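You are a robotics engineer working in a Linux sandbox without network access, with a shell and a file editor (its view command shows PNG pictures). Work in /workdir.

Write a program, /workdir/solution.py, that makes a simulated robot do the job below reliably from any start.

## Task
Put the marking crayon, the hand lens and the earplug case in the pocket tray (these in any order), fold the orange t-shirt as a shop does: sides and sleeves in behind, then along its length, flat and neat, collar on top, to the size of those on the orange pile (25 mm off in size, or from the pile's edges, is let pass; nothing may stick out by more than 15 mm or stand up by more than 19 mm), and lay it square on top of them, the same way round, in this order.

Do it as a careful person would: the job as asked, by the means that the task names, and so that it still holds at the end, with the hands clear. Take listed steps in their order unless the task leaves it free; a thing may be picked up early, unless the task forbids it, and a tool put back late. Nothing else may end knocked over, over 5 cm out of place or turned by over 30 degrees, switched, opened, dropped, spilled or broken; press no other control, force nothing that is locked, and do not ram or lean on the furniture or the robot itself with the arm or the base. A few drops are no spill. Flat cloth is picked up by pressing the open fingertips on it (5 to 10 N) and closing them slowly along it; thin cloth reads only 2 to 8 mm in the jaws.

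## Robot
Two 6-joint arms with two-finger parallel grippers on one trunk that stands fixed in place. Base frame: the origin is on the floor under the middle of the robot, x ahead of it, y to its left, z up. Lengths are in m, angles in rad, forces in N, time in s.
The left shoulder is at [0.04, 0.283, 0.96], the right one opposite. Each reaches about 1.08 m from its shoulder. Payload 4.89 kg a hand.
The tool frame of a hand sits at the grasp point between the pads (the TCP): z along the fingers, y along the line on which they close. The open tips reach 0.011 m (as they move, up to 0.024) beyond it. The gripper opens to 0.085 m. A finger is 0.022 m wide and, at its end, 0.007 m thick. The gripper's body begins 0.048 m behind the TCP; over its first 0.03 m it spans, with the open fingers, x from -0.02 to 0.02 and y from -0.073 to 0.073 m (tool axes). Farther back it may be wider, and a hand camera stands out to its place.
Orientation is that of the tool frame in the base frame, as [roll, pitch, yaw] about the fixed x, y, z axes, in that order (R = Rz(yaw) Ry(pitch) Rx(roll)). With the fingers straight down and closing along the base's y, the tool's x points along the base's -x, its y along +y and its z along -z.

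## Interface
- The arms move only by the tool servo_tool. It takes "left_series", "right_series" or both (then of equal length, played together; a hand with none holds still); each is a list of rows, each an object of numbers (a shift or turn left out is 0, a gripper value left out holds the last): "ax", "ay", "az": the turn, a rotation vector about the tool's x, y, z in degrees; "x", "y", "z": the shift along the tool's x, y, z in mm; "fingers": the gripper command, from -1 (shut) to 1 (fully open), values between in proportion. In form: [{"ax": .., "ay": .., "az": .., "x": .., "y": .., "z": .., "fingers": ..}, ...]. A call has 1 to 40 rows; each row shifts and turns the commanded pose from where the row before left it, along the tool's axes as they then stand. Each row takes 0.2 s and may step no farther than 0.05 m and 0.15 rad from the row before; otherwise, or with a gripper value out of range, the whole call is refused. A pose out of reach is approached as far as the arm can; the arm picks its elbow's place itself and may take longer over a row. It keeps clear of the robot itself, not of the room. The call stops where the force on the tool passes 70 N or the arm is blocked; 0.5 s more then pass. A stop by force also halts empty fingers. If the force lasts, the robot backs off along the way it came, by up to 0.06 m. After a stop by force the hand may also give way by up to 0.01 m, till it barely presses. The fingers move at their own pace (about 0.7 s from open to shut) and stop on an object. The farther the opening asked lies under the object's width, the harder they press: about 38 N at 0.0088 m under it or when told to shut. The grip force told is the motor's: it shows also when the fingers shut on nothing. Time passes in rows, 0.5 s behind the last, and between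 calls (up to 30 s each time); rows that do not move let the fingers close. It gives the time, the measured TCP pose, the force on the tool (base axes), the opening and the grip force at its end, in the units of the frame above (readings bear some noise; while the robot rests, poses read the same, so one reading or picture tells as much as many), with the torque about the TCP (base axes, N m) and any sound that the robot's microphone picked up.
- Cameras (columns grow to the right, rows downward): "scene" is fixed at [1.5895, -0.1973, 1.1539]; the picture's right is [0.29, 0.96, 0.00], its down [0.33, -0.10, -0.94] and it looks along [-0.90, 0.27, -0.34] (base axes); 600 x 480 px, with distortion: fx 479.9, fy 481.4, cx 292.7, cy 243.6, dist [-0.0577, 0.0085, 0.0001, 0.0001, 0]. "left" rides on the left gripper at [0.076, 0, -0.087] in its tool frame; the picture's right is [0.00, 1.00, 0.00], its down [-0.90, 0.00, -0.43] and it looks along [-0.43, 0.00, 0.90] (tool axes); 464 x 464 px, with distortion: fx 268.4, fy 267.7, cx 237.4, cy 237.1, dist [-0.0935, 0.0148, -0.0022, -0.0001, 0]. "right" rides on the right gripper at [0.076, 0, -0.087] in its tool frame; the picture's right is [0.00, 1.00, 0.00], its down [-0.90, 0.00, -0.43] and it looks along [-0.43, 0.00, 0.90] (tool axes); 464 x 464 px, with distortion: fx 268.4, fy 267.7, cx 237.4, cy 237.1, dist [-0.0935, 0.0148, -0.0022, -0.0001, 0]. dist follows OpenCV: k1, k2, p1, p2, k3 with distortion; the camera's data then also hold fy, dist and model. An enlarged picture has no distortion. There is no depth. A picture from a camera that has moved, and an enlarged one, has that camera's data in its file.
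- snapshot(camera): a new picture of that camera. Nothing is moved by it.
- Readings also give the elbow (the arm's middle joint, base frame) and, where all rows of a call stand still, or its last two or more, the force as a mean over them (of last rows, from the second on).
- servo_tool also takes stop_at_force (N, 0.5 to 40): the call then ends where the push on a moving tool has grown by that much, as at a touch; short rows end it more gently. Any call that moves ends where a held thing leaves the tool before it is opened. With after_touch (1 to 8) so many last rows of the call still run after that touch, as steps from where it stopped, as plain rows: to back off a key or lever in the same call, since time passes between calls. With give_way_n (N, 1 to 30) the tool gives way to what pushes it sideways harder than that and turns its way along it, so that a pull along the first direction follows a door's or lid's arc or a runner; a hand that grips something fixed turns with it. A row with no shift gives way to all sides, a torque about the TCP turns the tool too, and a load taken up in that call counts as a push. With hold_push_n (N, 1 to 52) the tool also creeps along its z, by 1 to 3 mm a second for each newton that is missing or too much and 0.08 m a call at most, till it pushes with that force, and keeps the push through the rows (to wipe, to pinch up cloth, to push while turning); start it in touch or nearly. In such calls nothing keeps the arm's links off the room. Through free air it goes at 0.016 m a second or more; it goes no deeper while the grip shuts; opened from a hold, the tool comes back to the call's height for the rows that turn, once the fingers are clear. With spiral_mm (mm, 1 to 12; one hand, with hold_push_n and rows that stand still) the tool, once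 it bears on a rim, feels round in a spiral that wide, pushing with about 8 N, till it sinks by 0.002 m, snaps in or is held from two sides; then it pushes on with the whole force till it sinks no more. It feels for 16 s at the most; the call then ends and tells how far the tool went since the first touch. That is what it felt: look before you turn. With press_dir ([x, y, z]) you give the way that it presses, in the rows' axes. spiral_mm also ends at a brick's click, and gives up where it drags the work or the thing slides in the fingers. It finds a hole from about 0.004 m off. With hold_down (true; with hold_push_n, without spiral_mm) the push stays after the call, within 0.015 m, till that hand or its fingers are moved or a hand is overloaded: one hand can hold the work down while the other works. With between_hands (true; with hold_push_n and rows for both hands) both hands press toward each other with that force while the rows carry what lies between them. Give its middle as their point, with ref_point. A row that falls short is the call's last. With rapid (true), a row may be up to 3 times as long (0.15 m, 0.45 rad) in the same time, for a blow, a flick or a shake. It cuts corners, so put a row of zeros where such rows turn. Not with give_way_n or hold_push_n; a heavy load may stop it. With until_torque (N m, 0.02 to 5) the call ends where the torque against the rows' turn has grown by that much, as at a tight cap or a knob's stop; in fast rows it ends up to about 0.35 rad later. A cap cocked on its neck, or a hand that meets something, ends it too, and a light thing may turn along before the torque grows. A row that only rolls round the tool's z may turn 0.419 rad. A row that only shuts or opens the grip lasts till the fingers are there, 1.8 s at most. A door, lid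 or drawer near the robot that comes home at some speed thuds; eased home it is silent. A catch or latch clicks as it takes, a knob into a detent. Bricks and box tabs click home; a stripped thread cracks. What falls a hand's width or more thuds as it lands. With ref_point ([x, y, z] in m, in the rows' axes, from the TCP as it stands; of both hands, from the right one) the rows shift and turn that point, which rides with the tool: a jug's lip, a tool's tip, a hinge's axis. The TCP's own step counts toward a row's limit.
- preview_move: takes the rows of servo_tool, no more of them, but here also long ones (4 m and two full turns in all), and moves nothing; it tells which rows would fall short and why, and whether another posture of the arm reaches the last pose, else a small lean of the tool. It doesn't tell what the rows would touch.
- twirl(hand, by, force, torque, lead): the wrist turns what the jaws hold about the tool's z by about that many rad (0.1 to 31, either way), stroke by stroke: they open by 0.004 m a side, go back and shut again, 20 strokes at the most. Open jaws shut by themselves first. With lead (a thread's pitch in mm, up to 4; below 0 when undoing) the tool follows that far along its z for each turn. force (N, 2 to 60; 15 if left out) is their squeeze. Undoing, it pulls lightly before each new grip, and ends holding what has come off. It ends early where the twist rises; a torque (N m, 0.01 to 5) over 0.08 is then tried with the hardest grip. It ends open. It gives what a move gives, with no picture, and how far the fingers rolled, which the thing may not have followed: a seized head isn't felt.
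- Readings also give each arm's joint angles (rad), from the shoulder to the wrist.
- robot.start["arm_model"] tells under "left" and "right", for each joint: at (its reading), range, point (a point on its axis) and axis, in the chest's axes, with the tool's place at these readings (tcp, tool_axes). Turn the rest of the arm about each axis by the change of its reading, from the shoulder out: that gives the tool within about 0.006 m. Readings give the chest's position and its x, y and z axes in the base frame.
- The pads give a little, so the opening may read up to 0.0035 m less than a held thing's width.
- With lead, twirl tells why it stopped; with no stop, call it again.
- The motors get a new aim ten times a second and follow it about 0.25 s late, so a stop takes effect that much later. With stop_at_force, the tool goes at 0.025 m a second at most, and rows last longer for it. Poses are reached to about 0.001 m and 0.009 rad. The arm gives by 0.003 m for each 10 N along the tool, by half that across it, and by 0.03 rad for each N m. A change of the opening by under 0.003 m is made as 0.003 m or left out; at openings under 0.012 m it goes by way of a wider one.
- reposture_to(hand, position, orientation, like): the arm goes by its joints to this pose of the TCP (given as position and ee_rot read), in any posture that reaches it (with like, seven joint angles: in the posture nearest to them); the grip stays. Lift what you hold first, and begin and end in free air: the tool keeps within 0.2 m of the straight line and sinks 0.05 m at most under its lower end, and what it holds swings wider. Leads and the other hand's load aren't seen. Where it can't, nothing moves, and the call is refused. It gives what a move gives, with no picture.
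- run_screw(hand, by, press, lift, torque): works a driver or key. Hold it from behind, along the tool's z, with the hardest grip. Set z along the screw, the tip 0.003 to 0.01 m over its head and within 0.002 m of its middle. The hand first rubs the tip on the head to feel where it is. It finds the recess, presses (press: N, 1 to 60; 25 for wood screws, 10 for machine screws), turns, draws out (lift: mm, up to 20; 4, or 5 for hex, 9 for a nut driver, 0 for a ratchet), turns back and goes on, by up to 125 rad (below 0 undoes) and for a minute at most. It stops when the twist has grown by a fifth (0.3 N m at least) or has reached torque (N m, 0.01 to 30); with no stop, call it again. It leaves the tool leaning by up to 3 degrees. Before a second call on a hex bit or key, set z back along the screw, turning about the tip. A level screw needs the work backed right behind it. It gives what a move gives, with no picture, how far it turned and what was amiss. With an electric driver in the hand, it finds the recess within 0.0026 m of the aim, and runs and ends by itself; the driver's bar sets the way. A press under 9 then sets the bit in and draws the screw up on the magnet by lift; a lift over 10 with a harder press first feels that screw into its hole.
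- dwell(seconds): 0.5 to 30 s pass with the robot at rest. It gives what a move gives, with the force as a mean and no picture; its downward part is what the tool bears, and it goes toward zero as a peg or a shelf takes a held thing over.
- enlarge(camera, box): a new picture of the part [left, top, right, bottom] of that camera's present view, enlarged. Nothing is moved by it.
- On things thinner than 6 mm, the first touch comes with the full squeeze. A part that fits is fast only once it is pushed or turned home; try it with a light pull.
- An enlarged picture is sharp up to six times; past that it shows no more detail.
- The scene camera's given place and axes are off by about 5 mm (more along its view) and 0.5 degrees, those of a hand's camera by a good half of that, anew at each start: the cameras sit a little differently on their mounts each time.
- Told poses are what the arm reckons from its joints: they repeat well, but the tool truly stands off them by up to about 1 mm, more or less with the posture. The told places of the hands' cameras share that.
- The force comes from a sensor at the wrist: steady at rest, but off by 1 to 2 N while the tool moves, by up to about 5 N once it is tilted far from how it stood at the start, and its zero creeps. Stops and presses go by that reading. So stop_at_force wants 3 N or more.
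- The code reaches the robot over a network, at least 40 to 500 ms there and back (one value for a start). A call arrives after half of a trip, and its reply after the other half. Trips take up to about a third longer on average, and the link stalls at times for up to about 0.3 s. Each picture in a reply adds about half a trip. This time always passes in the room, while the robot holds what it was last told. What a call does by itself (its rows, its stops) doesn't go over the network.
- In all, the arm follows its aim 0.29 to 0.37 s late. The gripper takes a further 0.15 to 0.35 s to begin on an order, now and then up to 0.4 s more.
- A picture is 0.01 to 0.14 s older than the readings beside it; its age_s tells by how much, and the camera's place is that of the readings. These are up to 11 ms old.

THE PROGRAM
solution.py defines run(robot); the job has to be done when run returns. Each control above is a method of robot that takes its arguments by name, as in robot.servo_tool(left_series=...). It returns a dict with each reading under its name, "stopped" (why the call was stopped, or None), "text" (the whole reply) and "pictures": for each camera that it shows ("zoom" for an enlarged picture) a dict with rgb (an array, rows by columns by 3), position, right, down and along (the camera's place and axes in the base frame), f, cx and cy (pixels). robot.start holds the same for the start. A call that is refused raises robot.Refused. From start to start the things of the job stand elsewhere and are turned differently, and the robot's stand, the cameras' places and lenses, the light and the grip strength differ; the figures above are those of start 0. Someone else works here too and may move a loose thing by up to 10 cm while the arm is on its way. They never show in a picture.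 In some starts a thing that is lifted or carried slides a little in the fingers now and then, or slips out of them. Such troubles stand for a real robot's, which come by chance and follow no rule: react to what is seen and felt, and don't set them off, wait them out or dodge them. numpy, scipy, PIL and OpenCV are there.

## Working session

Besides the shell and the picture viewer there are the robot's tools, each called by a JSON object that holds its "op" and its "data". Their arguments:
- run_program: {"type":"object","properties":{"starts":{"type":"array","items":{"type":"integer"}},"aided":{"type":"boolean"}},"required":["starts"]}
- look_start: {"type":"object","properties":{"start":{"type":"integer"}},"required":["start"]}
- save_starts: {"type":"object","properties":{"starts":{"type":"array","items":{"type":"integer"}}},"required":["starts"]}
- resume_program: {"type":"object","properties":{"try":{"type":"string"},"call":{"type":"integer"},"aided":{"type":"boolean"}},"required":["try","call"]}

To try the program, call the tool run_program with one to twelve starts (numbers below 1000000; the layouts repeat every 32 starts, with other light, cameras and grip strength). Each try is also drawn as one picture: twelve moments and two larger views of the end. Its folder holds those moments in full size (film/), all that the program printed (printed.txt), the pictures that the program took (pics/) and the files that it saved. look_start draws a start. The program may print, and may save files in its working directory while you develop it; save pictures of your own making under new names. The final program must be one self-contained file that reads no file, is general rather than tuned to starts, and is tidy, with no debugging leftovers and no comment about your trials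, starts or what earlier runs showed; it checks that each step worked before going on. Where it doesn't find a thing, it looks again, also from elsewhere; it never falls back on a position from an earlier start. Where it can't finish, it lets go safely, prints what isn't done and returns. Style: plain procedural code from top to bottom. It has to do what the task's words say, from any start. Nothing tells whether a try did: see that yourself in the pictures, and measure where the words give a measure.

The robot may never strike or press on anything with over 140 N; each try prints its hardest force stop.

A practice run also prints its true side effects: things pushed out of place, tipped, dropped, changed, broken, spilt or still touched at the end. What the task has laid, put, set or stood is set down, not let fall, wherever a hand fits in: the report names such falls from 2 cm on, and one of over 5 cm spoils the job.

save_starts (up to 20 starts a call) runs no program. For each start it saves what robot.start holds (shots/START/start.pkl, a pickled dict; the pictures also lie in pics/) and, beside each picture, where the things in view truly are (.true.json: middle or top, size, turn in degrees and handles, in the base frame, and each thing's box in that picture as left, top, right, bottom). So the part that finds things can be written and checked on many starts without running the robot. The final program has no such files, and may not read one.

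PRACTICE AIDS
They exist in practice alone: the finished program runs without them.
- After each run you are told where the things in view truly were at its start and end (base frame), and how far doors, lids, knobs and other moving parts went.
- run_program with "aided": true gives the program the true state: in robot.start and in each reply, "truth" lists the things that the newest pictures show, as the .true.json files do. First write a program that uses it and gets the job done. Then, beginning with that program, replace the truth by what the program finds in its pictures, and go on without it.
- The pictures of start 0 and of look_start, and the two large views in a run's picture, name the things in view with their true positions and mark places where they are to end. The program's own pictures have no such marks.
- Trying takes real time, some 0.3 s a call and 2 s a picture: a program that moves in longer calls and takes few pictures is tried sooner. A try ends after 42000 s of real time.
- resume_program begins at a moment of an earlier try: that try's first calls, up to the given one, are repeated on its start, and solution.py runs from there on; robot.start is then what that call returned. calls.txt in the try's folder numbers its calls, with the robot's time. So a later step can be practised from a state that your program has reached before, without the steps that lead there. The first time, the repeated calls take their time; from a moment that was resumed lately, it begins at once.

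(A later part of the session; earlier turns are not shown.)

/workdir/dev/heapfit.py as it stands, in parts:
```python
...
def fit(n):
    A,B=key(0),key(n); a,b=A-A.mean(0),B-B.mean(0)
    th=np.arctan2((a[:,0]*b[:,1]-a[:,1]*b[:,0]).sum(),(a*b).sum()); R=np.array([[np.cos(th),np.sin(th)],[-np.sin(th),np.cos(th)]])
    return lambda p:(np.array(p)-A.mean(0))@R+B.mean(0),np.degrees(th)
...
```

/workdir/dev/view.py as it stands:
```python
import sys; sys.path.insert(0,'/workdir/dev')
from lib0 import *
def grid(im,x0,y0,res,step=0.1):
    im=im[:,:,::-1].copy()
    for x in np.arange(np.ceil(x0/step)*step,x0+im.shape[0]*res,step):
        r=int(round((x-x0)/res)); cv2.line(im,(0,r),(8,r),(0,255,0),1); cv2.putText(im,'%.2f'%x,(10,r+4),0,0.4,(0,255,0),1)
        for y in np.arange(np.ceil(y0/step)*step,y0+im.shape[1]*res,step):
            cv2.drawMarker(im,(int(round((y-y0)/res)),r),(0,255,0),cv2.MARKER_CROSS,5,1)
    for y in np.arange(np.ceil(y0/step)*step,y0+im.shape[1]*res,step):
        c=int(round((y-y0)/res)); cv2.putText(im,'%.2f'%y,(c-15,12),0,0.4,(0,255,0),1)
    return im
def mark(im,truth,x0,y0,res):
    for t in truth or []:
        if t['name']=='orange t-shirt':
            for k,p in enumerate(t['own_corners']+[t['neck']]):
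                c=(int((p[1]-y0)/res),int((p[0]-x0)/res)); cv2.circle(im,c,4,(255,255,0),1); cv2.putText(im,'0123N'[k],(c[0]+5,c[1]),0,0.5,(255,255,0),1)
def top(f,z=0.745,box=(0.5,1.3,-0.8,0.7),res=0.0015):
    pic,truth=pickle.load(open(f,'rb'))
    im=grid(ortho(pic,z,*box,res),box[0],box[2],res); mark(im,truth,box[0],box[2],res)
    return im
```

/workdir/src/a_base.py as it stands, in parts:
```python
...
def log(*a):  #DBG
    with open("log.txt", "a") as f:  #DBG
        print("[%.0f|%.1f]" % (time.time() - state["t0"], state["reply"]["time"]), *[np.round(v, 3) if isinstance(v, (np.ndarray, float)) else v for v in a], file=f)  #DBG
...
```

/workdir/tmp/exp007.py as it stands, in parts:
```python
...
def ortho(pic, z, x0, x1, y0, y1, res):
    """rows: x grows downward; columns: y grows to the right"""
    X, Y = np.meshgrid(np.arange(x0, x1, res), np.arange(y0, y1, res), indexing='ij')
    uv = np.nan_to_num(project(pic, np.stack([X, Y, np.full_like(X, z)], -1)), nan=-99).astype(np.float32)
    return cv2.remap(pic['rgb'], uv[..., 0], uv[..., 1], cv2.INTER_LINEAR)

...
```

View /workdir/tmp/o.png

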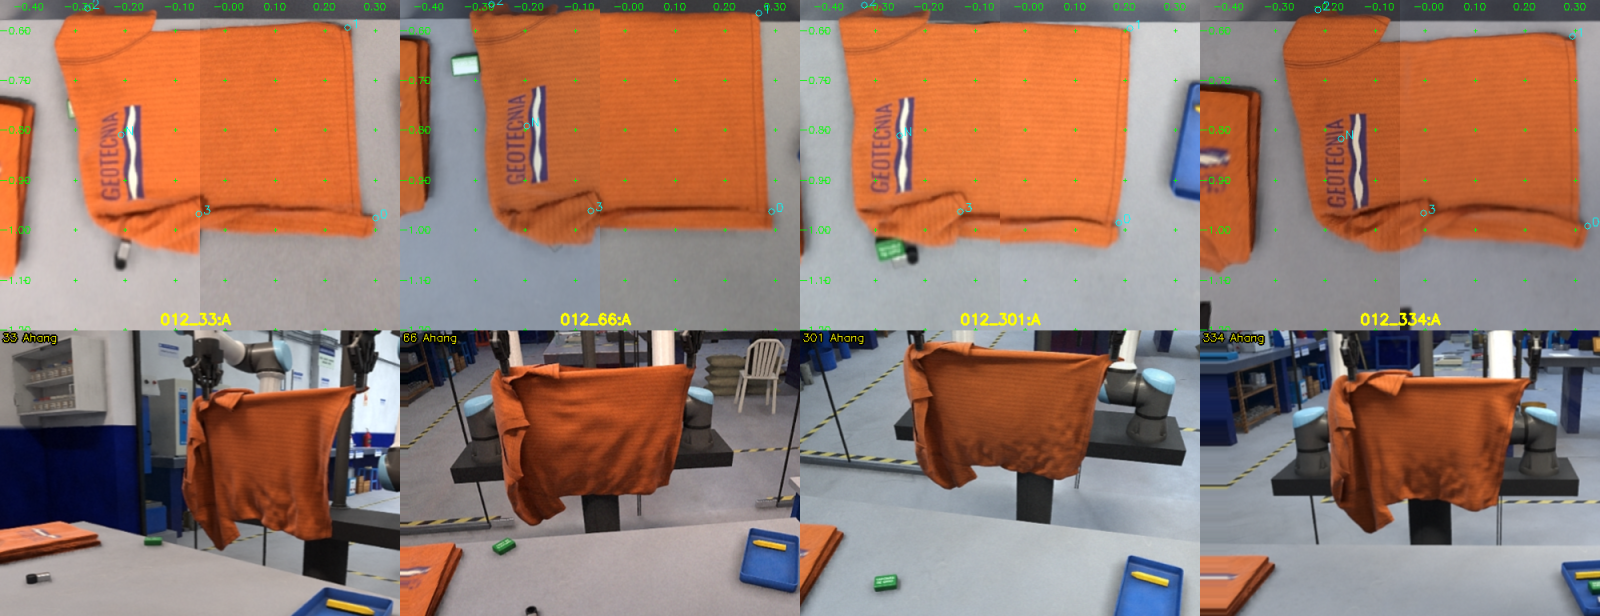

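```bash
cd /workdir; ls runs/007_start*/heap* runs/00[2-6]_start*/*.pkl 2>/dev/null | head -20; python3 - <<'E'
import sys,numpy as np,re,glob,pickle,cv2; sys.path.insert(0,'/workdir/dev')
from heapfit import fit,T
from view import *
for d in sorted(glob.glob('/workdir/runs/01[23]_start*')):
    n=int(d.split('start')[-1])%32
    L=open(d+'/log.txt').read(); m=re.search(r'held l \[(.*?)\].*?g(\S+) \| r \[(.*?)\].*g(\S+)',L)
    if not m: continue
    P=np.array([m.group(1).split()[:2],m.group(3).split()[:2]],float)
    f=fit(n)[0]; o=f([(0,0),(1,0),(0,1)]); M=np.array([o[1]-o[0],o[2]-o[0]])
    print(d[-12:],np.round((P-o[0])@np.linalg.inv(M),3).tolist(),m.group(2),m.group(4))
p,t=pickle.load(open(sorted(glob.glob('/workdir/runs/013_start384/p*_H_[lr]*.pkl'))[0],'rb'))
box=(0.62,0.92,-0.28,0.32); res=0.0005
im=grid(ortho(p,0.765,*box,res),box[0],box[2],res); mark(im,t,box[0],box[2],res)
cv2.imwrite('/workdir/tmp/o.png',im)
E
```

```text
runs/004_start0/a_left.pkl
runs/004_start0/a_left_z.pkl
runs/004_start0/a_right.pkl
runs/004_start0/a_right_z.pkl
runs/004_start0/b_left.pkl
runs/004_start0/b_right.pkl
runs/004_start0/c_left_z.pkl
runs/004_start0/c_right_z.pkl
runs/005_start0/g1.pkl
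runs/005_start0/g1b.pkl
runs/005_start0/g2.pkl
runs/005_start0/s0.pkl
runs/005_start0/s1.pkl
runs/005_start0/s2.pkl
runs/005_start0/s3.pkl
runs/005_start0/z1.pkl
runs/005_start0/z2.pkl
runs/005_start0/z3.pkl
runs/005_start0/z4.pkl
runs/006_start0/gl.pkl
s/012_start0 [[0.812, 0.261], [0.712, -0.131]] 4.5/5 7.6/27
012_start101 [[0.805, 0.264], [0.714, -0.129]] 3.2/22 9.6/21
012_start135 [[0.81, 0.26], [0.719, -0.125]] 4.1/6 6.1/40
012_start169 [[0.805, 0.259], [0.716, -0.127]] 2.9/44 8.3/31
012_start202 [[0.807, 0.266], [0.712, -0.129]] 3.6/5 8.4/23
012_start235 [[0.81, 0.273], [0.719, -0.119]] 3.9/7 8.2/28
012_start268 [[0.807, 0.262], [0.712, -0.126]] 3.2/45 8.3/45
012_start301 [[0.812, 0.261], [0.716, -0.127]] 3.2/40 7.2/28
/012_start33 [[0.811, 0.266], [0.712, -0.128]] 3.1/44 7.9/43
012_start334 [[0.814, 0.269], [0.714, -0.125]] 2.3/22 9.5/22
012_start367 [[0.808, 0.27], [0.722, -0.129]] 3.2/34 6.1/34
/012_start66 [[0.81, 0.263], [0.71, -0.127]] 4.5/7 7.6/25
013_start384 [[0.81, 0.266], [0.736, -0.224]] 3.1/41 4.0/40
013_start419 [[0.806, 0.261], [0.725, -0.209]] 4.3/31 7.1/16
013_start454 [[0.811, 0.256], [0.719, -0.185]] 3.5/34 8.2/26
013_start481 [[0.807, 0.259], [0.735, -0.224]] 4.8/22 7.6/23
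013_start520 [[0.809, 0.263], [0.713, -0.204]] 3.5/24 6.5/19
013_start549 [[0.806, 0.26], [0.72, -0.187]] 4.4/34 9.2/33
013_start593 [[0.806, 0.265], [0.727, -0.218]] 4.5/6 4.5/40
013_start622 [[0.809, 0.259], [0.726, -0.208]] 4.0/14 6.8/21
013_start668 [[0.806, 0.263], [0.712, -0.177]] 4.0/20 8.8/20
013_start694 [[0.811, 0.259], [0.736, -0.225]] 3.6/33 6.7/34
013_start723 [[0.81, 0.268], [0.723, -0.202]] 3.6/31 8.3/31
013_start765 [[0.809, 0.262], [0.711, -0.187]] 4.3/4 6.5/17
```

View /workdir/tmp/o.png

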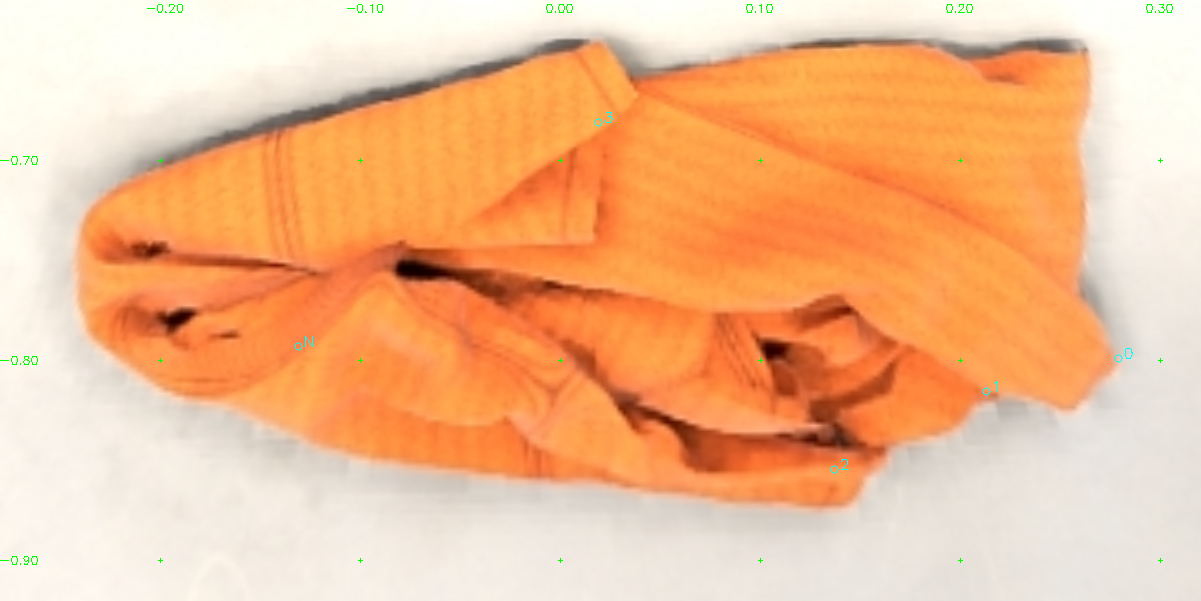

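```bash
cd /workdir
awk '/\] strip/{f=1} f' runs/013_start668/log.txt | cut -c1-330; python3 dev/sheet.py 013 tmp/o1.png Claid,C,Dlift,Dlook,Dlaid,D,Elift,Ehang,Elaid,E,F,X 668 280 4; python3 dev/sheet.py 013 tmp/o2.png X 384,419,723,520 280 4; python3 -c "
import cv2,numpy as np
cv2.imwrite('tmp/o.png',np.vstack([cv2.imread('tmp/o1.png'),cv2.imread('tmp/o2.png')]))"
```

```text
[3965|333.7] strip {'centre': array([ 0.79550124, -0.09603896]), 'heading': np.float64(90.02002068478443), 'length': np.float64(0.6239796951471394), 'width': np.float64(0.2930101154914425), 'stray': np.float64(0.010915088601260559), 'points': 0}
[3965|333.7] pinch [[0.916, 0.198], [0.675, 0.174]] [[0.92, 0.2, 0.77, 0.02, 0.0, 0.0], [0.67, 0.17, 0.77, 0.02, 30.0, 0.01]]
[4129|342.7] down l [0.916 0.197 0.762] F[-0.9, -0.1, 6.1] g56.0/2 | r [0.67  0.174 0.765] F[0.0, 1.5, 2.0] g55.2/0
[4564|348.6] shut l [0.916 0.197 0.766] F[-1.0, -1.2, 13.1] g4.0/20 | r [0.67  0.174 0.768] F[0.0, 0.0, 7.7] g4.8/4
[4728|351.3] held l [0.916 0.197 0.78 ] F[-0.1, -0.4, -0.1] g4.0/20 | r [0.67  0.174 0.787] F[0.3, 1.1, 0.2] g4.8/4
[5072|358.2] again l [0.916 0.197 0.78 ] F[-0.2, -0.4, -0.1] g4.0/20 | r [0.67  0.174 0.787] F[0.8, 1.3, 0.3] g4.8/5
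[5386|365.1] again l [0.916 0.197 0.78 ] F[-0.2, -0.3, -0.3] g4.0/20 | r [0.67  0.174 0.787] F[0.6, 1.0, 0.3] g4.8/5
[5587|372.0] again l [0.916 0.197 0.78 ] F[0.0, -0.2, -0.1] g4.0/20 | r [0.67  0.174 0.787] F[0.4, 1.2, 0.0] g4.8/4
[5719|376.1] Dlift l [0.913 0.366 1.115] F[-0.2, -0.8, 0.5] g4.0/20 | r [0.663 0.335 1.116] F[1.2, 1.0, 0.2] g4.8/4 [[0.74, 0.346, 1.091], [0.854, 0.368, 1.099], [0.749, 0.078, 0.748], [0.736, 0.111, 0.765]] [0.8, 0.065, 0.746] 1.113
[5833|379.8] collar -0.331 None [0.795 0.186] 0.169
[5932|382.5] Dlaid l [0.914 0.016 0.791] F[-0.8, -0.4, 0.6] g4.0/20 | r [ 0.666 -0.018  0.793] F[0.6, 1.7, 1.1] g4.8/5 [[0.722, -0.036, 0.766], [0.854, 0.013, 0.773], [0.749, 0.078, 0.746], [0.735, 0.109, 0.76]] [0.8, 0.065, 0.745] 0.809
[6019|389.6] D l [0.498 0.597 1.084] F[-0.2, 0.1, 0.3] g84.8/0 | r [0.658 0.051 1.22 ] F[0.0, 1.1, 0.1] g85.2/0 [[0.732, -0.037, 0.744], [0.853, -0.041, 0.742], [0.749, 0.078, 0.746], [0.735, 0.109, 0.76]] [0.8, 0.065, 0.746] 0.81
[6019|389.6] sides [[2, 6, 3, -3, -4, -6, -5, -5, -2, 0, 2, 3, 4], [-2, 4, 4, 3, 0, -2, 7, 7, 3, 0, -3, -1, -1]]
[6019|389.6] packet {'centre': array([0.7945225 , 0.11086327]), 'heading': np.float64(88.56879738694413), 'length': np.float64(0.32834600658165947), 'width': np.float64(0.30420488216509556), 'stray': np.float64(0.006998440277645512), 'points': 0}
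[6055|403.8] drawn l [0.5   0.6   1.079] F[-0.2, 0.0, 0.3] g84.8/0 | r [ 0.772 -0.248  0.786] F[-0.3, -5.0, 10.0] g86.4/1
[6064|405.8] pile {'centre': array([ 0.77373981, -0.2696514 ]), 'length': 0.3571538696289063, 'width': 0.2790255126953125, 'heading': 3.6329505443573}
[6087|413.8] drawn l [0.5   0.6   1.081] F[-0.3, 0.1, 0.3] g84.8/0 | r [ 0.77  -0.248  0.786] F[0.7, -3.2, 7.4] g86.0/1
[6095|415.8] pile {'centre': array([ 0.77042224, -0.24893529]), 'length': 0.358818115234375, 'width': 0.2790220947265625, 'heading': 3.7861123085021973}
[6095|415.8] pinch [[0.665, -0.026], [0.917, -0.018]] [[0.66, -0.03, 0.78, -1.43, 29.99, -0.75], [0.91, -0.02, 0.78, -1.43, 8.0, -0.2]]
[6141|422.7] down l [ 0.66  -0.026  0.777] F[-0.8, -0.3, 0.2] g54.8/0 | r [ 0.917 -0.018  0.773] F[0.3, 1.2, 1.3] g55.2/0
[6304|428.6] shut l [ 0.66  -0.026  0.777] F[-0.9, -0.2, 0.3] g0.0/16 | r [ 0.917 -0.018  0.773] F[0.4, 1.1, 1.8] g3.6/7
[6346|430.7] held l [ 0.66  -0.026  0.799] F[-0.9, -0.1, 0.0] g0.0/16 | r [ 0.917 -0.018  0.795] F[0.0, 1.3, 0.4] g3.2/20
[6421|437.6] E l [0.499 0.6   1.08 ] F[0.2, -0.4, 0.2] g84.8/0 | r [ 0.64  -0.246  1.221] F[0.2, 1.4, 0.7] g85.2/0 [[0.732, -0.039, 0.744], [0.852, -0.042, 0.742], [0.749, 0.078, 0.746], [0.735, 0.109, 0.76]] [0.8, 0.065, 0.746] 0.81
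[6421|437.6] push [ 0.033 -0.491] [array([ 7.41461739e-01, -6.42109262e-02,  7.58974976e-01, -8.39909945e+01,
        2.51243466e+00, -2.38681309e+01]), array([  0.83013868,  -0.58821754,   0.75897498, -83.99099445,
         2.51243466, -23.86813089])]
[6465|451.9] pushed l [0.498 0.6   1.08 ] F[-0.3, -0.2, 0.1] g84.8/0 | r [ 0.832 -0.583  0.771] F[-2.3, 13.3, 25.9] g88.0/1
[6479|456.1] pile {'centre': array([ 0.86107452, -0.69897998]), 'length': 0.3565037536621094, 'width': 0.3076287536621094, 'heading': 6.892422676086426}
[6479|456.1] push [-0.01  -0.034] [array([  0.87827054,  -0.49501468,   0.75897498, -83.99099445,
         2.51243466, -23.86813089]), array([  0.87740903,  -0.56885936,   0.75897498, -83.99099445,
         2.51243466, -23.86813089])]
[6501|464.1] pushed l [0.5  0.6  1.08] F[0.2, 0.1, 0.1] g84.8/0 | r [ 0.877 -0.568  0.762] F[-0.6, 4.0, 6.1] g85.6/1
[6513|468.5] pile {'centre': array([ 0.85990039, -0.74142554]), 'length': 0.3563236694335937, 'width': 0.30810104370117186, 'heading': 6.263489723205566}
[6520|470.0] F l [0.5  0.6  1.08] F[0.1, 0.1, 0.4] g84.8/0 | r [ 0.729 -0.741  1.221] F[0.0, 1.0, 0.8] g85.2/0 [[0.732, -0.039, 0.744], [0.852, -0.042, 0.742], [0.749, 0.078, 0.746], [0.735, 0.109, 0.76]] [0.8, 0.065, 0.746] 0.81
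[6608|479.8] tray drawn l [0.904 0.196 0.776] F[-0.3, -0.1, -0.2] g0.0/16 | r [ 0.73  -0.741  1.22 ] F[0.1, 1.5, 1.6] g85.2/0
[6628|484.3] tray {'centre': array([0.89136444, 0.24340594]), 'length': 0.22416053771972655, 'width': 0.1410363006591797, 'heading': 13.706960678100586}
```

View /workdir/tmp/o.png

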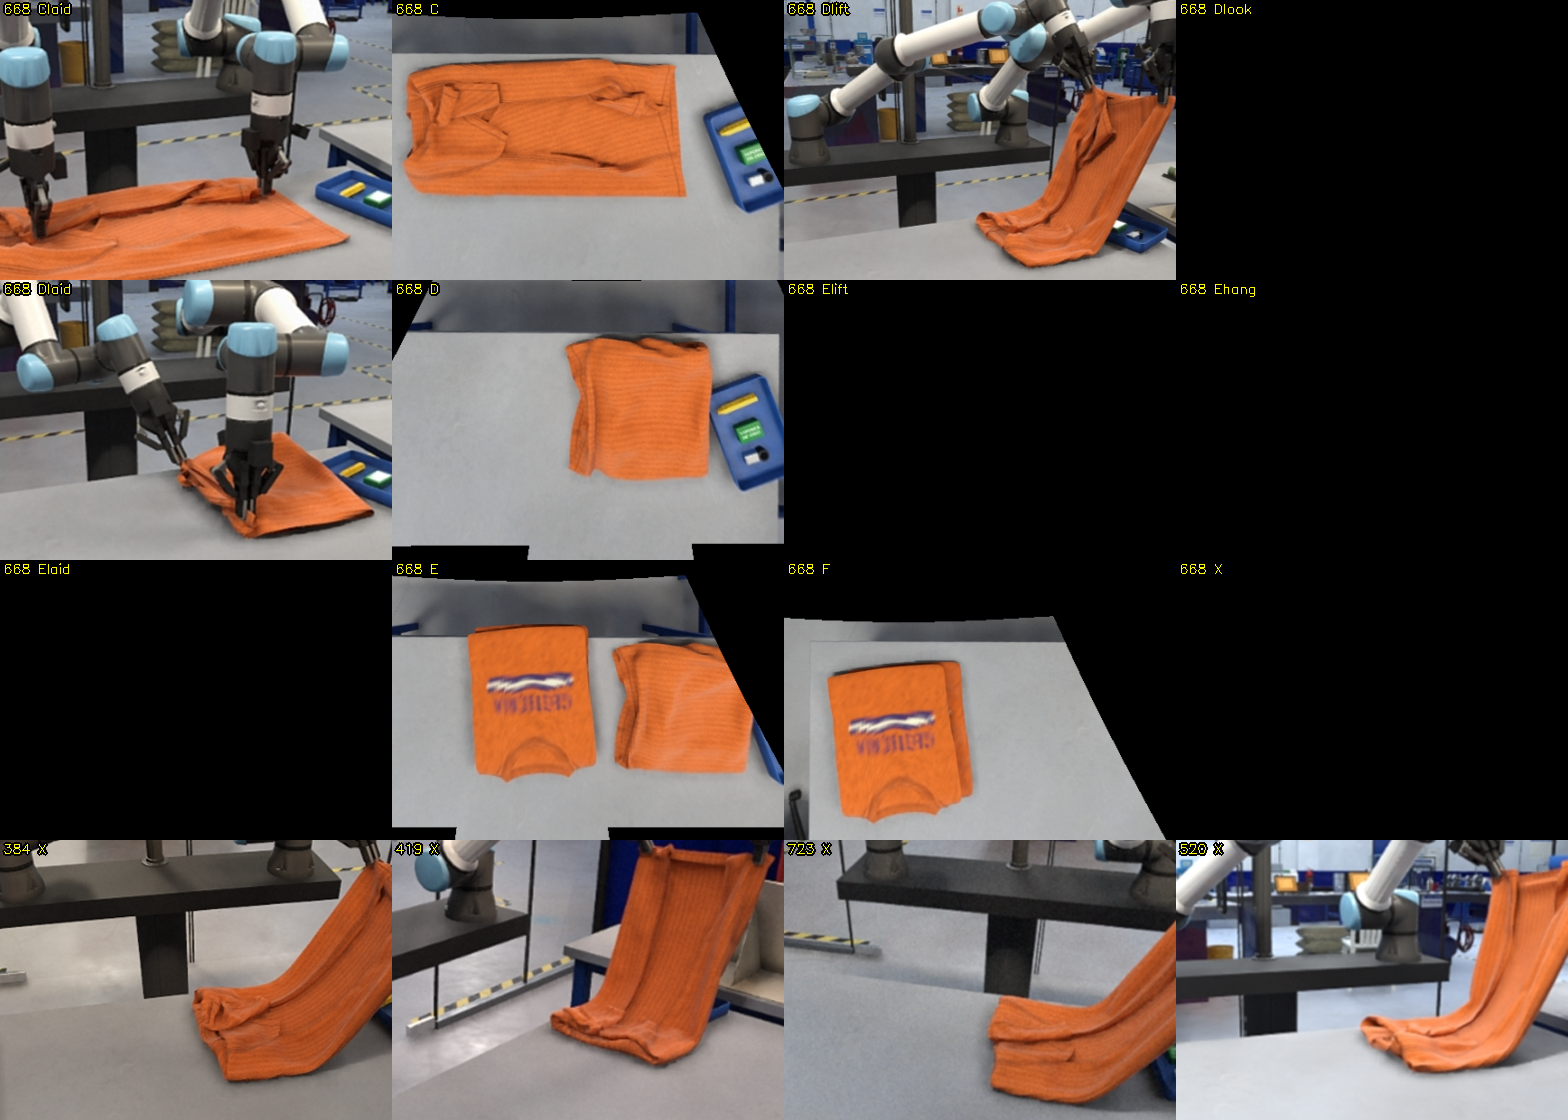

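```bash
cd /workdir; cat src/x2.py | sed -n 1,44p | cut -c1-220; grep -v "^\[.*\] left " runs/011_start*/log.txt | cut -c1-260 | head -30; tail -22 runs/013_start668/calls.txt | cut -c1-200; grep -h -E "drawn|\] pile" runs/013_start{549,622,694}/log.txt | cut -c1-220
```

```text
def rows_to(hand, poses):
    before, rows = where(hand), []
    for pose in poses:
        axes = axes_of(before)
        shift = axes.T @ (pose[:3] - before[:3]) * 1000
        turn = Rotation.from_matrix(axes.T @ axes_of(pose)).as_rotvec(degrees=True)
        rows.append({k: float(v) for k, v in zip(("x", "y", "z", "ax", "ay", "az"), np.r_[shift, turn])}); before = pose
    return rows


def run(robot):
    state.update(robot=robot, reply=robot.start, t0=time.time())
    state["aim"] = {h: measured(h) for h in HANDS}
    v = int(os.getcwd().split("start")[-1]) // 32
    if v < 2:
        far, near = ("left", "right") if v == 0 else ("right", "left")
        for y in ((-0.08, 0.1) if v == 0 else (-0.05, -0.35)):
            for z, fl, nl in ((0.86, 0, 0), (0.86, 0, 15), (0.86, 12, 15), (0.86, 12, 25), (1.15, 28, 25), (1.15, 28, 38)):
                if v == 1 and z > 1: continue
                a = make_pose((0.87, y), z, 0, (fl, 0)); b = make_pose((0.56, y), z, 0, (nl, 0))
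                move({far: [a], near: [b]}, 0.1, rapid=True, gaps={h: 0.04 for h in HANDS}); move({far: [a], near: [b]})
                r = robot.preview_move(**{near + "_series": rows_to(near, [b + [0.01 * k, 0, 0, 0, 0, 0] for k in range(1, 21)])})
                log(far, y, z, fl, nl, np.round(where(far), 2), r["text"][:330].replace("\n", " "))
        return
    def look(tag):
        travel({"right": make_pose((0.66, -0.42), 1.22, 0, (12, 0))}); state["tag"] = tag
        view = top_view(picture("right"), TABLE + 0.032); film(tag)
        cv2.imwrite(tag + ".png", np.clip(view["rgb"][..., ::-1] * 170, 0, 255).astype(np.uint8))
        log([(t["centre"], t["yaw"]) for t in state["truth"] if t["name"].startswith("folded") and "centre" in t])
    look("E0")
    if v == 2:
        p = make_pose((0.85, -0.74), 0.757, 90)
        travel({"right": p}, {"right": FULL_GAP}); move({"right": [p + [0, 0.1, 0, 0, 0, 0]]}, 0.015); log("push", st())
        move({"right": [p + [0, 0.08, 0, 0, 0, 0]]}); look("E1")
        p = make_pose((0.85, -0.30), 0.757, 90)
        travel({"right": p}); move({"right": [p + [0, -0.1, 0, 0, 0, 0]]}, 0.015); log("push", st())
        move({"right": [p + [0, -0.08, 0, 0, 0, 0]]}); look("E2")
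    else:
        for k, (n, d) in enumerate(((8, (-0.05, 0)), (20, (0.05, 0)))):
            p = make_pose((0.85 - 0.05 * k, -0.54), 0.795, 0)
            travel({"right": p}, {"right": FULL_GAP}); play({"right": [where("right")] * 5}, hold_push_n=n); log("press", st())
            move({"right": [where("right") + np.r_[d, 0, 0, 0, 0]]}, 0.01, hold_push_n=n); log("drag", st()); look("E%d" % (k + 1))
runs/011_start0/log.txt:[3|2.5] SHORT left [ 0.87 -0.08  0.86  0.    0.    0.  ] [ 0.844 -0.047  0.876  0.023  0.115 -0.091] time: 2.5
runs/011_start0/log.txt:left_position: [0.8437, -0.0472, 0.8759]
runs/011_start0/log.txt:left_ee_rot: [-3.14, 0.002, 3.142]
runs/011_start0/log.txt:left_wrist_force: [0.0, 0.1, -0.4]
runs/011_start0/log.txt:left_torque: [-0.02, 0.0, 0.0
runs/011_start0/log.txt:[4|3.4] SHORT left [ 0.87 -0.08  0.86  0.    0.    0.  ] [ 0.844 -0.048  0.875 -0.034  0.286 -0.206] time: 3.4
runs/011_start0/log.txt:left_position: [0.8439, -0.0483, 0.8749]
runs/011_start0/log.txt:left_ee_rot: [-3.138, 0.005, 3.141]
runs/011_start0/log.txt:left_wrist_force: [-0.5, -0.1, -0.4]
runs/011_start0/log.txt:left_torque: [0.01, -0.06,
runs/011_start0/log.txt:[5|4.4] SHORT left [ 0.87 -0.08  0.86  0.    0.    0.  ] [ 0.845 -0.05   0.874 -0.025  0.516 -0.321] time: 4.4
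runs/011_start0/log.txt:left_position: [0.8446, -0.0497, 0.8738]
runs/011_start0/log.txt:left_ee_rot: [-3.136, 0.009, -3.142]
runs/011_start0/log.txt:left_wrist_force: [0.2, 0.5, -0.2]
runs/011_start0/log.txt:left_torque: [-0.07, 0.04, 
runs/011_start0/log.txt:[6|5.3] SHORT left [ 0.87 -0.08  0.86  0.    0.    0.  ] [ 0.845 -0.051  0.872  0.032  0.63  -0.435] time: 5.3
runs/011_start0/log.txt:left_position: [0.8448, -0.051, 0.8723]
runs/011_start0/log.txt:left_ee_rot: [-3.134, 0.011, -3.141]
runs/011_start0/log.txt:left_wrist_force: [0.0, 0.4, -0.3]
runs/011_start0/log.txt:left_torque: [-0.05, 0.02, -
runs/011_start0/log.txt:[14|10.9] SHORT left [ 0.87 -0.08  1.15  0.   28.   -0.  ] [ 0.867 -0.079  1.064 -0.201 23.72  -0.061] time: 10.9
runs/011_start0/log.txt:left_position: [0.867, -0.0791, 1.0641]
runs/011_start0/log.txt:left_ee_rot: [-3.142, 0.414, 3.138]
runs/011_start0/log.txt:left_wrist_force: [0.2, 0.2, -1.4]
runs/011_start0/log.txt:left_torque: [-0.03, -0.04, 
runs/011_start0/log.txt:[16|11.8] SHORT left [ 0.87 -0.08  1.15  0.   28.    0.  ] [ 0.866 -0.078  1.075 -0.148 24.407 -0.31 ] time: 11.8
runs/011_start0/log.txt:left_position: [0.8665, -0.0783, 1.0743]
runs/011_start0/log.txt:left_ee_rot: [-3.137, 0.426, 3.14]
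runs/011_start0/log.txt:left_wrist_force: [-0.2, 0.2, -1.5]
runs/011_start0/log.txt:left_torque: [-0.01, -0.1, 
238 445.0 s servo_tool
239 451.9 s servo_tool
240 452.9 s servo_tool
241 456.1 s servo_tool
242 456.3 s snapshot
243 458.4 s servo_tool
244 461.0 s servo_tool
245 462.2 s servo_tool
246 464.1 s servo_tool
247 465.1 s servo_tool
248 468.5 s servo_tool
249 468.7 s snapshot
250 470.0 s servo_tool
251 470.2 s snapshot
252 470.7 s snapshot
253 472.8 s servo_tool
254 474.3 s servo_tool
255 476.6 s servo_tool
256 479.8 s servo_tool
257 481.3 s servo_tool
258 484.3 s servo_tool
259 484.6 s snapshot
[286|146.3] drawn l [0.501 0.599 1.08 ] F[0.4, 0.0, 0.2] g85.3/0 | r [ 0.805 -0.437  0.786] F[0.7, 4.7, 8.6] g86.1/2
[295|148.5] pile {'centre': array([ 0.80721228, -0.4352829 ]), 'length': 0.36413482666015623, 'width': 0.2803087158203125, 'heading': -3.8424453735351562}
[236|121.9] drawn l [0.5   0.601 1.08 ] F[0.2, -0.1, 0.0] g85.2/0 | r [ 0.877 -0.512  0.787] F[0.0, 4.7, 7.6] g85.5/1
[244|124.8] pile {'centre': array([ 0.87958484, -0.50725824]), 'length': 0.3608868713378906, 'width': 0.27953146362304687, 'heading': -3.0355682373046875}
[594|280.8] drawn l [0.5   0.601 1.076] F[0.9, -0.4, -0.3] g84.8/0 | r [ 0.825 -0.535  0.786] F[0.0, 5.8, 8.0] g85.7/0
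[602|283.0] pile {'centre': array([ 0.82537512, -0.53608179]), 'length': 0.35609893798828124, 'width': 0.276014892578125, 'heading': -6.581947326660156}
```

```bash
cd /workdir; for d in runs/013_start*; do echo -n "${d: -3}: "; grep -E "\] (down|shut|held|again|Ahang|Bhang|Claid|Dlift) " $d/log.txt | python3 -c "
import sys,re
o=[];t0=0
for l in sys.stdin:
    t=float(re.match(r'\[\d+\|([\d.]+)',l).group(1)); k=l.split()[1]; g=re.findall(r' g([\d.]+/\d+)',l); F=re.findall(r'F\[.*?, .*?, (.*?)\]',l)
    o.append(('\n   F'+','.join(F)) if k=='down' else '%s(%.0fs) %s'%(k[:2],t-t0,','.join(g))); t0=t
print(' '.join(o))"; done
```

```text
384: 
   F7.3,0.9 sh(7s) 4.0/13,4.3/41 he(2s) 3.1/41,4.0/40 Ah(7s) 3.1/40,4.0/41 
   F10.4,9.5 sh(2s) 3.7/41,3.7/41 he(2s) 2.8/41,3.1/41 Bh(13s) 2.8/41,3.1/41 
   F9.8,5.3 sh(6s) 5.6/4,1.9/40 he(3s) 3.1/34,1.9/40 Cl(7s) 3.1/34,1.9/41 
   F7.9,4.6 sh(3s) 4.0/41,4.0/40 he(3s) 3.7/41,4.7/4 ag(7s) 3.7/41,4.7/4 ag(7s) 3.7/41,4.7/4 ag(7s) 3.7/40,4.7/5
419: 
   F6.0,0.7 sh(6s) 4.7/31,7.7/17 he(2s) 4.3/31,7.1/16 Ah(6s) 4.3/31,6.5/13 
   F10.7,10.3 sh(6s) 4.0/31,5.9/13 he(2s) 3.7/31,4.3/31 Bh(11s) 3.7/31,4.3/31 
   F9.2,6.3 sh(2s) 2.8/31,4.0/31 he(3s) 2.8/31,3.1/31 Cl(6s) 2.8/31,3.1/31 
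   F8.6,4.2 sh(3s) 2.8/31,3.7/31 he(2s) 2.8/31,3.7/30
454: 
   F7.0,1.1 sh(6s) 3.9/11,8.6/26 he(3s) 3.5/34,8.2/26 Ah(4s) 3.5/34,8.2/25 
   F8.4,10.6 sh(3s) 3.9/33,3.1/34 he(3s) 3.5/8,3.5/12 ag(2s) 3.1/34,3.5/12 ag(2s) 3.1/34,3.1/34 Bh(11s) 3.1/34,3.1/34 
   F10.4,11.0 sh(6s) 5.9/9,3.5/14 he(2s) 3.5/33,2.7/34 Cl(6s) 3.5/34,2.7/34 
   F6.8,5.5 sh(6s) 5.9/10,5.1/20 he(3s) 4.7/34,3.9/34
481: 
   F7.8,1.5 sh(2s) 5.5/14,8.0/20 he(3s) 4.8/22,7.6/23 Ah(5s) 4.8/23,7.1/23 
   F10.2,9.2 sh(3s) 4.8/14,4.4/23 he(2s) 3.9/23,3.9/23 Bh(11s) 3.9/23,3.9/23 
   F9.4,7.9 sh(3s) 4.8/23,4.4/23 he(2s) 4.8/23,3.9/23 Cl(6s) 4.8/23,3.9/23 
   F8.9,3.9 sh(6s) 8.5/12,4.8/23 he(2s) 6.4/18,4.8/23
520: 
   F6.4,3.2 sh(3s) 4.0/24,6.7/20 he(2s) 3.5/24,6.5/19 Ah(4s) 3.5/24,6.0/18 
   F11.6,8.1 sh(6s) 4.0/24,5.5/5 he(2s) 4.0/24,3.2/24 Bh(10s) 4.0/24,3.2/24 
   F9.0,10.0 sh(6s) 4.7/7,3.5/24 he(2s) 3.2/24,4.0/3 ag(7s) 3.2/24,4.0/2 ag(7s) 3.2/24,4.0/2 ag(7s) 3.2/24,4.0/2 Cl(6s) 3.2/24,4.5/3 
   F11.7,6.4 sh(6s) 5.5/24,3.2/24 he(2s) 5.5/24,3.2/24
549: 
   F7.5,4.0 sh(2s) 4.4/35,9.7/34 he(2s) 4.4/34,9.2/33 Ah(4s) 4.4/35,8.8/32 
   F11.0,9.7 sh(3s) 4.0/35,4.4/35 he(3s) 3.6/35,4.0/35 Bh(12s) 3.6/35,4.0/34 
   F8.4,9.7 sh(6s) 2.3/34,2.3/12 he(2s) 2.3/35,2.1/35 Cl(6s) 2.3/34,2.1/35 
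   F10.4,3.6 sh(3s) 4.0/28,4.4/35 he(3s) 3.6/35,4.4/35
593: 
   F6.8,0.5 sh(3s) 3.2/40,4.5/41 he(2s) 4.5/6,4.5/40 ag(7s) 4.5/6,4.5/41 ag(7s) 4.5/6,4.5/41 ag(7s) 4.5/6,4.5/41 Ah(8s) 4.5/6,4.5/41 
   F12.0,8.3 sh(6s) 3.5/42,5.1/8 he(3s) 3.2/41,5.1/7 ag(7s) 3.2/41,5.1/8 ag(7s) 3.2/41,5.1/7 ag(7s) 3.2/41,5.1/8 Bh(12s) 3.2/40,5.1/7 
   F10.1,9.7 sh(6s) 2.9/41,2.9/12 he(3s) 2.4/40,1.9/41 Cl(6s) 2.4/41,1.9/41 
   F9.1,3.2 sh(6s) 6.7/13,3.5/41 he(2s) 3.5/41,3.2/41
622: 
   F8.3,1.2 sh(6s) 4.0/14,7.2/22 he(2s) 4.0/14,6.8/21 Ah(4s) 4.0/14,6.8/20 
   F11.3,10.7 sh(6s) 2.9/41,6.0/12 he(3s) 2.3/41,4.8/41 Bh(10s) 2.3/41,4.8/40 
   F9.8,9.2 sh(6s) 4.0/41,4.8/5 he(3s) 4.0/41,2.9/40 Cl(6s) 4.0/41,2.9/41 
   F9.2,6.6 sh(2s) 5.2/41,5.6/41 he(3s) 4.4/40,4.8/41
668: 
   F6.8,1.0 sh(3s) 4.4/20,8.8/19 he(3s) 4.0/20,8.8/20 Ah(6s) 4.0/20,8.0/19 
   F11.9,4.4 sh(3s) 3.6/20,3.6/20 he(2s) 2.4/20,4.0/7 ag(2s) 2.4/20,3.6/18 Bh(12s) 2.4/19,3.6/18 
   F12.1,6.7 sh(6s) 3.2/8,3.6/7 he(3s) 3.2/20,2.8/20 Cl(6s) 3.2/19,2.8/20 
   F6.1,2.0 sh(6s) 4.0/20,4.8/4 he(3s) 4.0/20,4.8/4 ag(7s) 4.0/20,4.8/5 ag(7s) 4.0/20,4.8/5 ag(7s) 4.0/20,4.8/4 Dl(4s) 4.0/20,4.8/4 
   F0.2,1.3 sh(6s) 0.0/16,3.6/7 he(2s) 0.0/16,3.2/20
694: 
   F5.4,1.5 sh(2s) 3.6/33,7.1/30 he(2s) 3.6/33,6.7/34 Ah(6s) 3.6/34,6.7/34 
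   F9.4,11.7 sh(6s) 5.3/8,6.3/12 he(3s) 4.4/5,4.8/34 ag(7s) 4.4/6,4.8/34 ag(7s) 4.4/5,4.8/34 ag(7s) 4.4/5,4.8/34 Bh(10s) 4.4/5,4.8/34 
   F8.4,10.2 sh(6s) 4.8/4,2.7/34 he(2s) 3.2/32,2.3/34 Cl(6s) 3.2/31,2.3/33 
   F7.5,5.6 sh(6s) 6.3/17,6.7/15 he(2s) 4.8/34,6.1/28
723: 
   F5.4,5.7 sh(4s) 3.6/31,8.8/30 he(3s) 3.6/31,8.3/31 Ah(6s) 3.1/30,8.1/31 
   F11.2,7.2 sh(6s) 3.6/13,4.4/31 he(2s) 3.9/3,3.9/31 ag(7s) 3.9/4,3.9/31 ag(7s) 3.9/4,3.9/30 ag(7s) 3.9/4,3.9/31 Bh(11s) 3.9/4,3.9/31 
   F9.2,7.7 sh(6s) 3.1/30,2.9/12 he(3s) 3.1/32,2.3/31 Cl(7s) 3.1/30,2.1/32 
   F8.0,9.8 sh(2s) 3.1/31,3.6/31 he(2s) 3.1/31,3.1/30
765: 
   F7.6,3.5 sh(4s) 3.5/31,6.7/18 he(2s) 4.3/4,6.5/17 ag(7s) 4.3/4,6.5/18 ag(7s) 4.3/4,6.5/17 ag(7s) 4.3/4,6.5/17 Ah(5s) 4.3/4,6.5/16 
   F14.1,4.6 sh(6s) 6.7/8,4.1/9 he(3s) 3.5/30,3.2/31 Bh(11s) 3.5/31,3.2/31 
   F9.7,8.8 sh(6s) 4.1/31,4.3/8 he(3s) 4.9/6,3.5/31 ag(7s) 4.9/6,3.5/31 ag(7s) 4.9/6,3.5/31 ag(7s) 4.9/6,3.5/30 Cl(6s) 4.9/6,3.5/31 
   F10.5,4.9 sh(4s) 4.1/31,4.1/31 he(2s) 4.1/30,4.1/31
```

```bash
cd /workdir; for s in 481 694; do grep -E "items|close|relay|picked|slide" runs/013_start$s/log.txt | cut -c1-250 | sed -n '14,30p'; echo; done; for d in runs/013_start*; do echo -n "${d: -3}:$(grep -c '\] items' $d/log.txt)/$(grep -c slide $d/log.txt) "; done
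```

```text
[188|102.4] picked l [ 0.63  -0.278  0.781] F[-0.3, -0.2, -0.8] g38.0/22 | r [ 0.499 -0.6    1.08 ] F[-0.2, -0.4, -0.5] g85.1/0
[215|115.7] items {'marking crayon': ([0.728, 0.418], -81), 'earplug case': ([0.791, 0.428], -81), 'hand lens': ([1.081, -0.189], -16)} ['hand lens'] 0.11215327
[225|121.3] close right hand lens {'centre': array([ 1.08439458, -0.18907706]), 'heading': -16.0, 'length': 0.055, 'width': 0.025} None
[232|124.6] items {'marking crayon': ([0.728, 0.417], -81), 'earplug case': ([0.791, 0.429], -81), 'hand lens': ([1.079, -0.189], -16)} ['hand lens'] 0.13074982
[246|131.8] close right hand lens {'centre': array([ 1.08439458, -0.18907706]), 'heading': -16.0, 'length': 0.055, 'width': 0.025} None
[255|135.2] items {'marking crayon': ([0.729, 0.417], -81), 'earplug case': ([0.791, 0.426], -81), 'hand lens': ([1.083, -0.189], -16)} ['hand lens'] 0.12439665
[256|135.2] slide {'centre': array([ 1.08269729, -0.18903853]), 'heading': -16.0, 'length': 0.055, 'width': 0.025} [-0.047 -0.017]
[283|148.9] items {'marking crayon': ([0.729, 0.417], -81), 'earplug case': ([0.792, 0.426], -82), 'hand lens': ([1.029, -0.152], -20)} ['hand lens'] 0.12599659
[295|154.4] close right hand lens {'centre': array([ 1.03117107, -0.15268727]), 'heading': -20.0, 'length': 0.055, 'width': 0.025} [  1.021  -0.149   0.77  -20.     26.311  -9.577]
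[312|161.4] picked l [0.5   0.601 1.079] F[0.2, 0.0, 0.3] g84.9/0 | r [ 1.021 -0.149  0.784] F[0.8, -0.1, 0.3] g22.8/18
[312|161.4] relay [ 0.632 -0.274] [  0.624  -0.266   0.77  -44.597  19.938 -19.659]
[350|175.3] items {'marking crayon': ([0.729, 0.418], -82), 'earplug case': ([0.791, 0.426], -81), 'hand lens': ([0.631, -0.271], -44)} ['hand lens'] 0.10746966
[366|183.0] close left hand lens {'centre': array([ 0.72461419, -0.17061517]), 'heading': -72.0, 'length': 0.055, 'width': 0.025} None
[374|186.1] items {'marking crayon': ([0.728, 0.418], -82), 'earplug case': ([0.792, 0.43], -82), 'hand lens': ([0.628, -0.275], -48)} ['hand lens'] 0.13623965
[385|190.9] close left hand lens {'centre': array([ 0.72451795, -0.17074241]), 'heading': -72.0, 'length': 0.055, 'width': 0.025} None
[395|194.7] items {'marking crayon': ([0.729, 0.416], -81), 'earplug case': ([0.793, 0.424], -81), 'hand lens': ([0.631, -0.271], -44)} ['hand lens'] 0.08520711
[414|202.9] close left hand lens {'centre': array([ 0.72461419, -0.16961517]), 'heading': -72.0, 'length': 0.055, 'width': 0.025} None

[190|104.2] close right hand lens {'centre': array([ 0.97900199, -0.16070762]), 'heading': 84.0, 'length': 0.055, 'width': 0.025} [ 0.978 -0.17   0.77  84.     2.509 23.869]
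[202|111.5] picked l [0.501 0.6   1.079] F[0.9, -0.1, 0.3] g84.8/0 | r [ 0.978 -0.17   0.783] F[-0.7, 0.6, -1.5] g23.1/33
[203|111.5] relay [ 0.638 -0.27 ] [  0.631  -0.263   0.77  -44.094  17.237 -16.7  ]
[232|124.4] items {'marking crayon': ([0.659, 0.447], -90), 'earplug case': ([0.723, 0.45], -90), 'hand lens': ([0.642, -0.271], -48)} ['hand lens'] 0.095300876
[242|131.2] close left hand lens {'centre': array([ 0.74269857, -0.1753127 ]), 'heading': -68.0, 'length': 0.055, 'width': 0.025} None
[248|133.5] items {'marking crayon': ([0.659, 0.449], -90), 'earplug case': ([0.723, 0.451], -90), 'hand lens': ([0.642, -0.269], -48)} ['hand lens'] 0.119944856
[258|139.2] close left hand lens {'centre': array([ 0.74051795, -0.17174241]), 'heading': -72.0, 'length': 0.055, 'width': 0.025} None
[266|142.9] items {'marking crayon': ([0.658, 0.449], -90), 'earplug case': ([0.721, 0.451], -90), 'hand lens': ([0.641, -0.265], -44)} ['hand lens'] 0.13313642
[281|150.7] close left hand lens {'centre': array([ 0.73940648, -0.17096147]), 'heading': -76.0, 'length': 0.055, 'width': 0.025} None
[289|153.8] items {'marking crayon': ([0.659, 0.44], -90), 'earplug case': ([0.724, 0.451], -87), 'hand lens': ([0.64, -0.273], -48)} ['hand lens'] 0.13250172
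[302|160.8] close left hand lens {'centre': array([ 0.74031024, -0.17508872]), 'heading': -76.0, 'length': 0.055, 'width': 0.025} None
[312|164.6] items {'marking crayon': ([0.657, 0.448], -90), 'earplug case': ([0.722, 0.449], -90), 'hand lens': None} [] 0.052933034
[320|167.9] items {'marking crayon': ([0.658, 0.448], -90), 'earplug case': ([0.723, 0.451], -90), 'hand lens': ([0.642, -0.271], -48)} ['hand lens'] 0.090767086
[339|176.3] close left hand lens {'centre': array([ 0.74151795, -0.17474241]), 'heading': -72.0, 'length': 0.055, 'width': 0.025} None
[347|179.6] items {'marking crayon': ([0.66, 0.449], -90), 'earplug case': ([0.723, 0.45], -90), 'hand lens': ([0.642, -0.271], -48)} ['hand lens'] 0.11912632
[361|186.4] close left hand lens {'centre': array([ 0.74051795, -0.17274241]), 'heading': -72.0, 'length': 0.055, 'width': 0.025} None
[370|189.4] items {'marking crayon': ([0.659, 0.45], -90), 'earplug case': ([0.722, 0.451], -90), 'hand lens': ([0.641, -0.267], -44)} ['hand lens'] 0.13414733

384:7/0 419:9/0 454:7/0 481:20/1 520:8/0 549:4/0 593:10/1 622:4/0 668:9/0 694:20/0 723:7/0 765:12/1 
```

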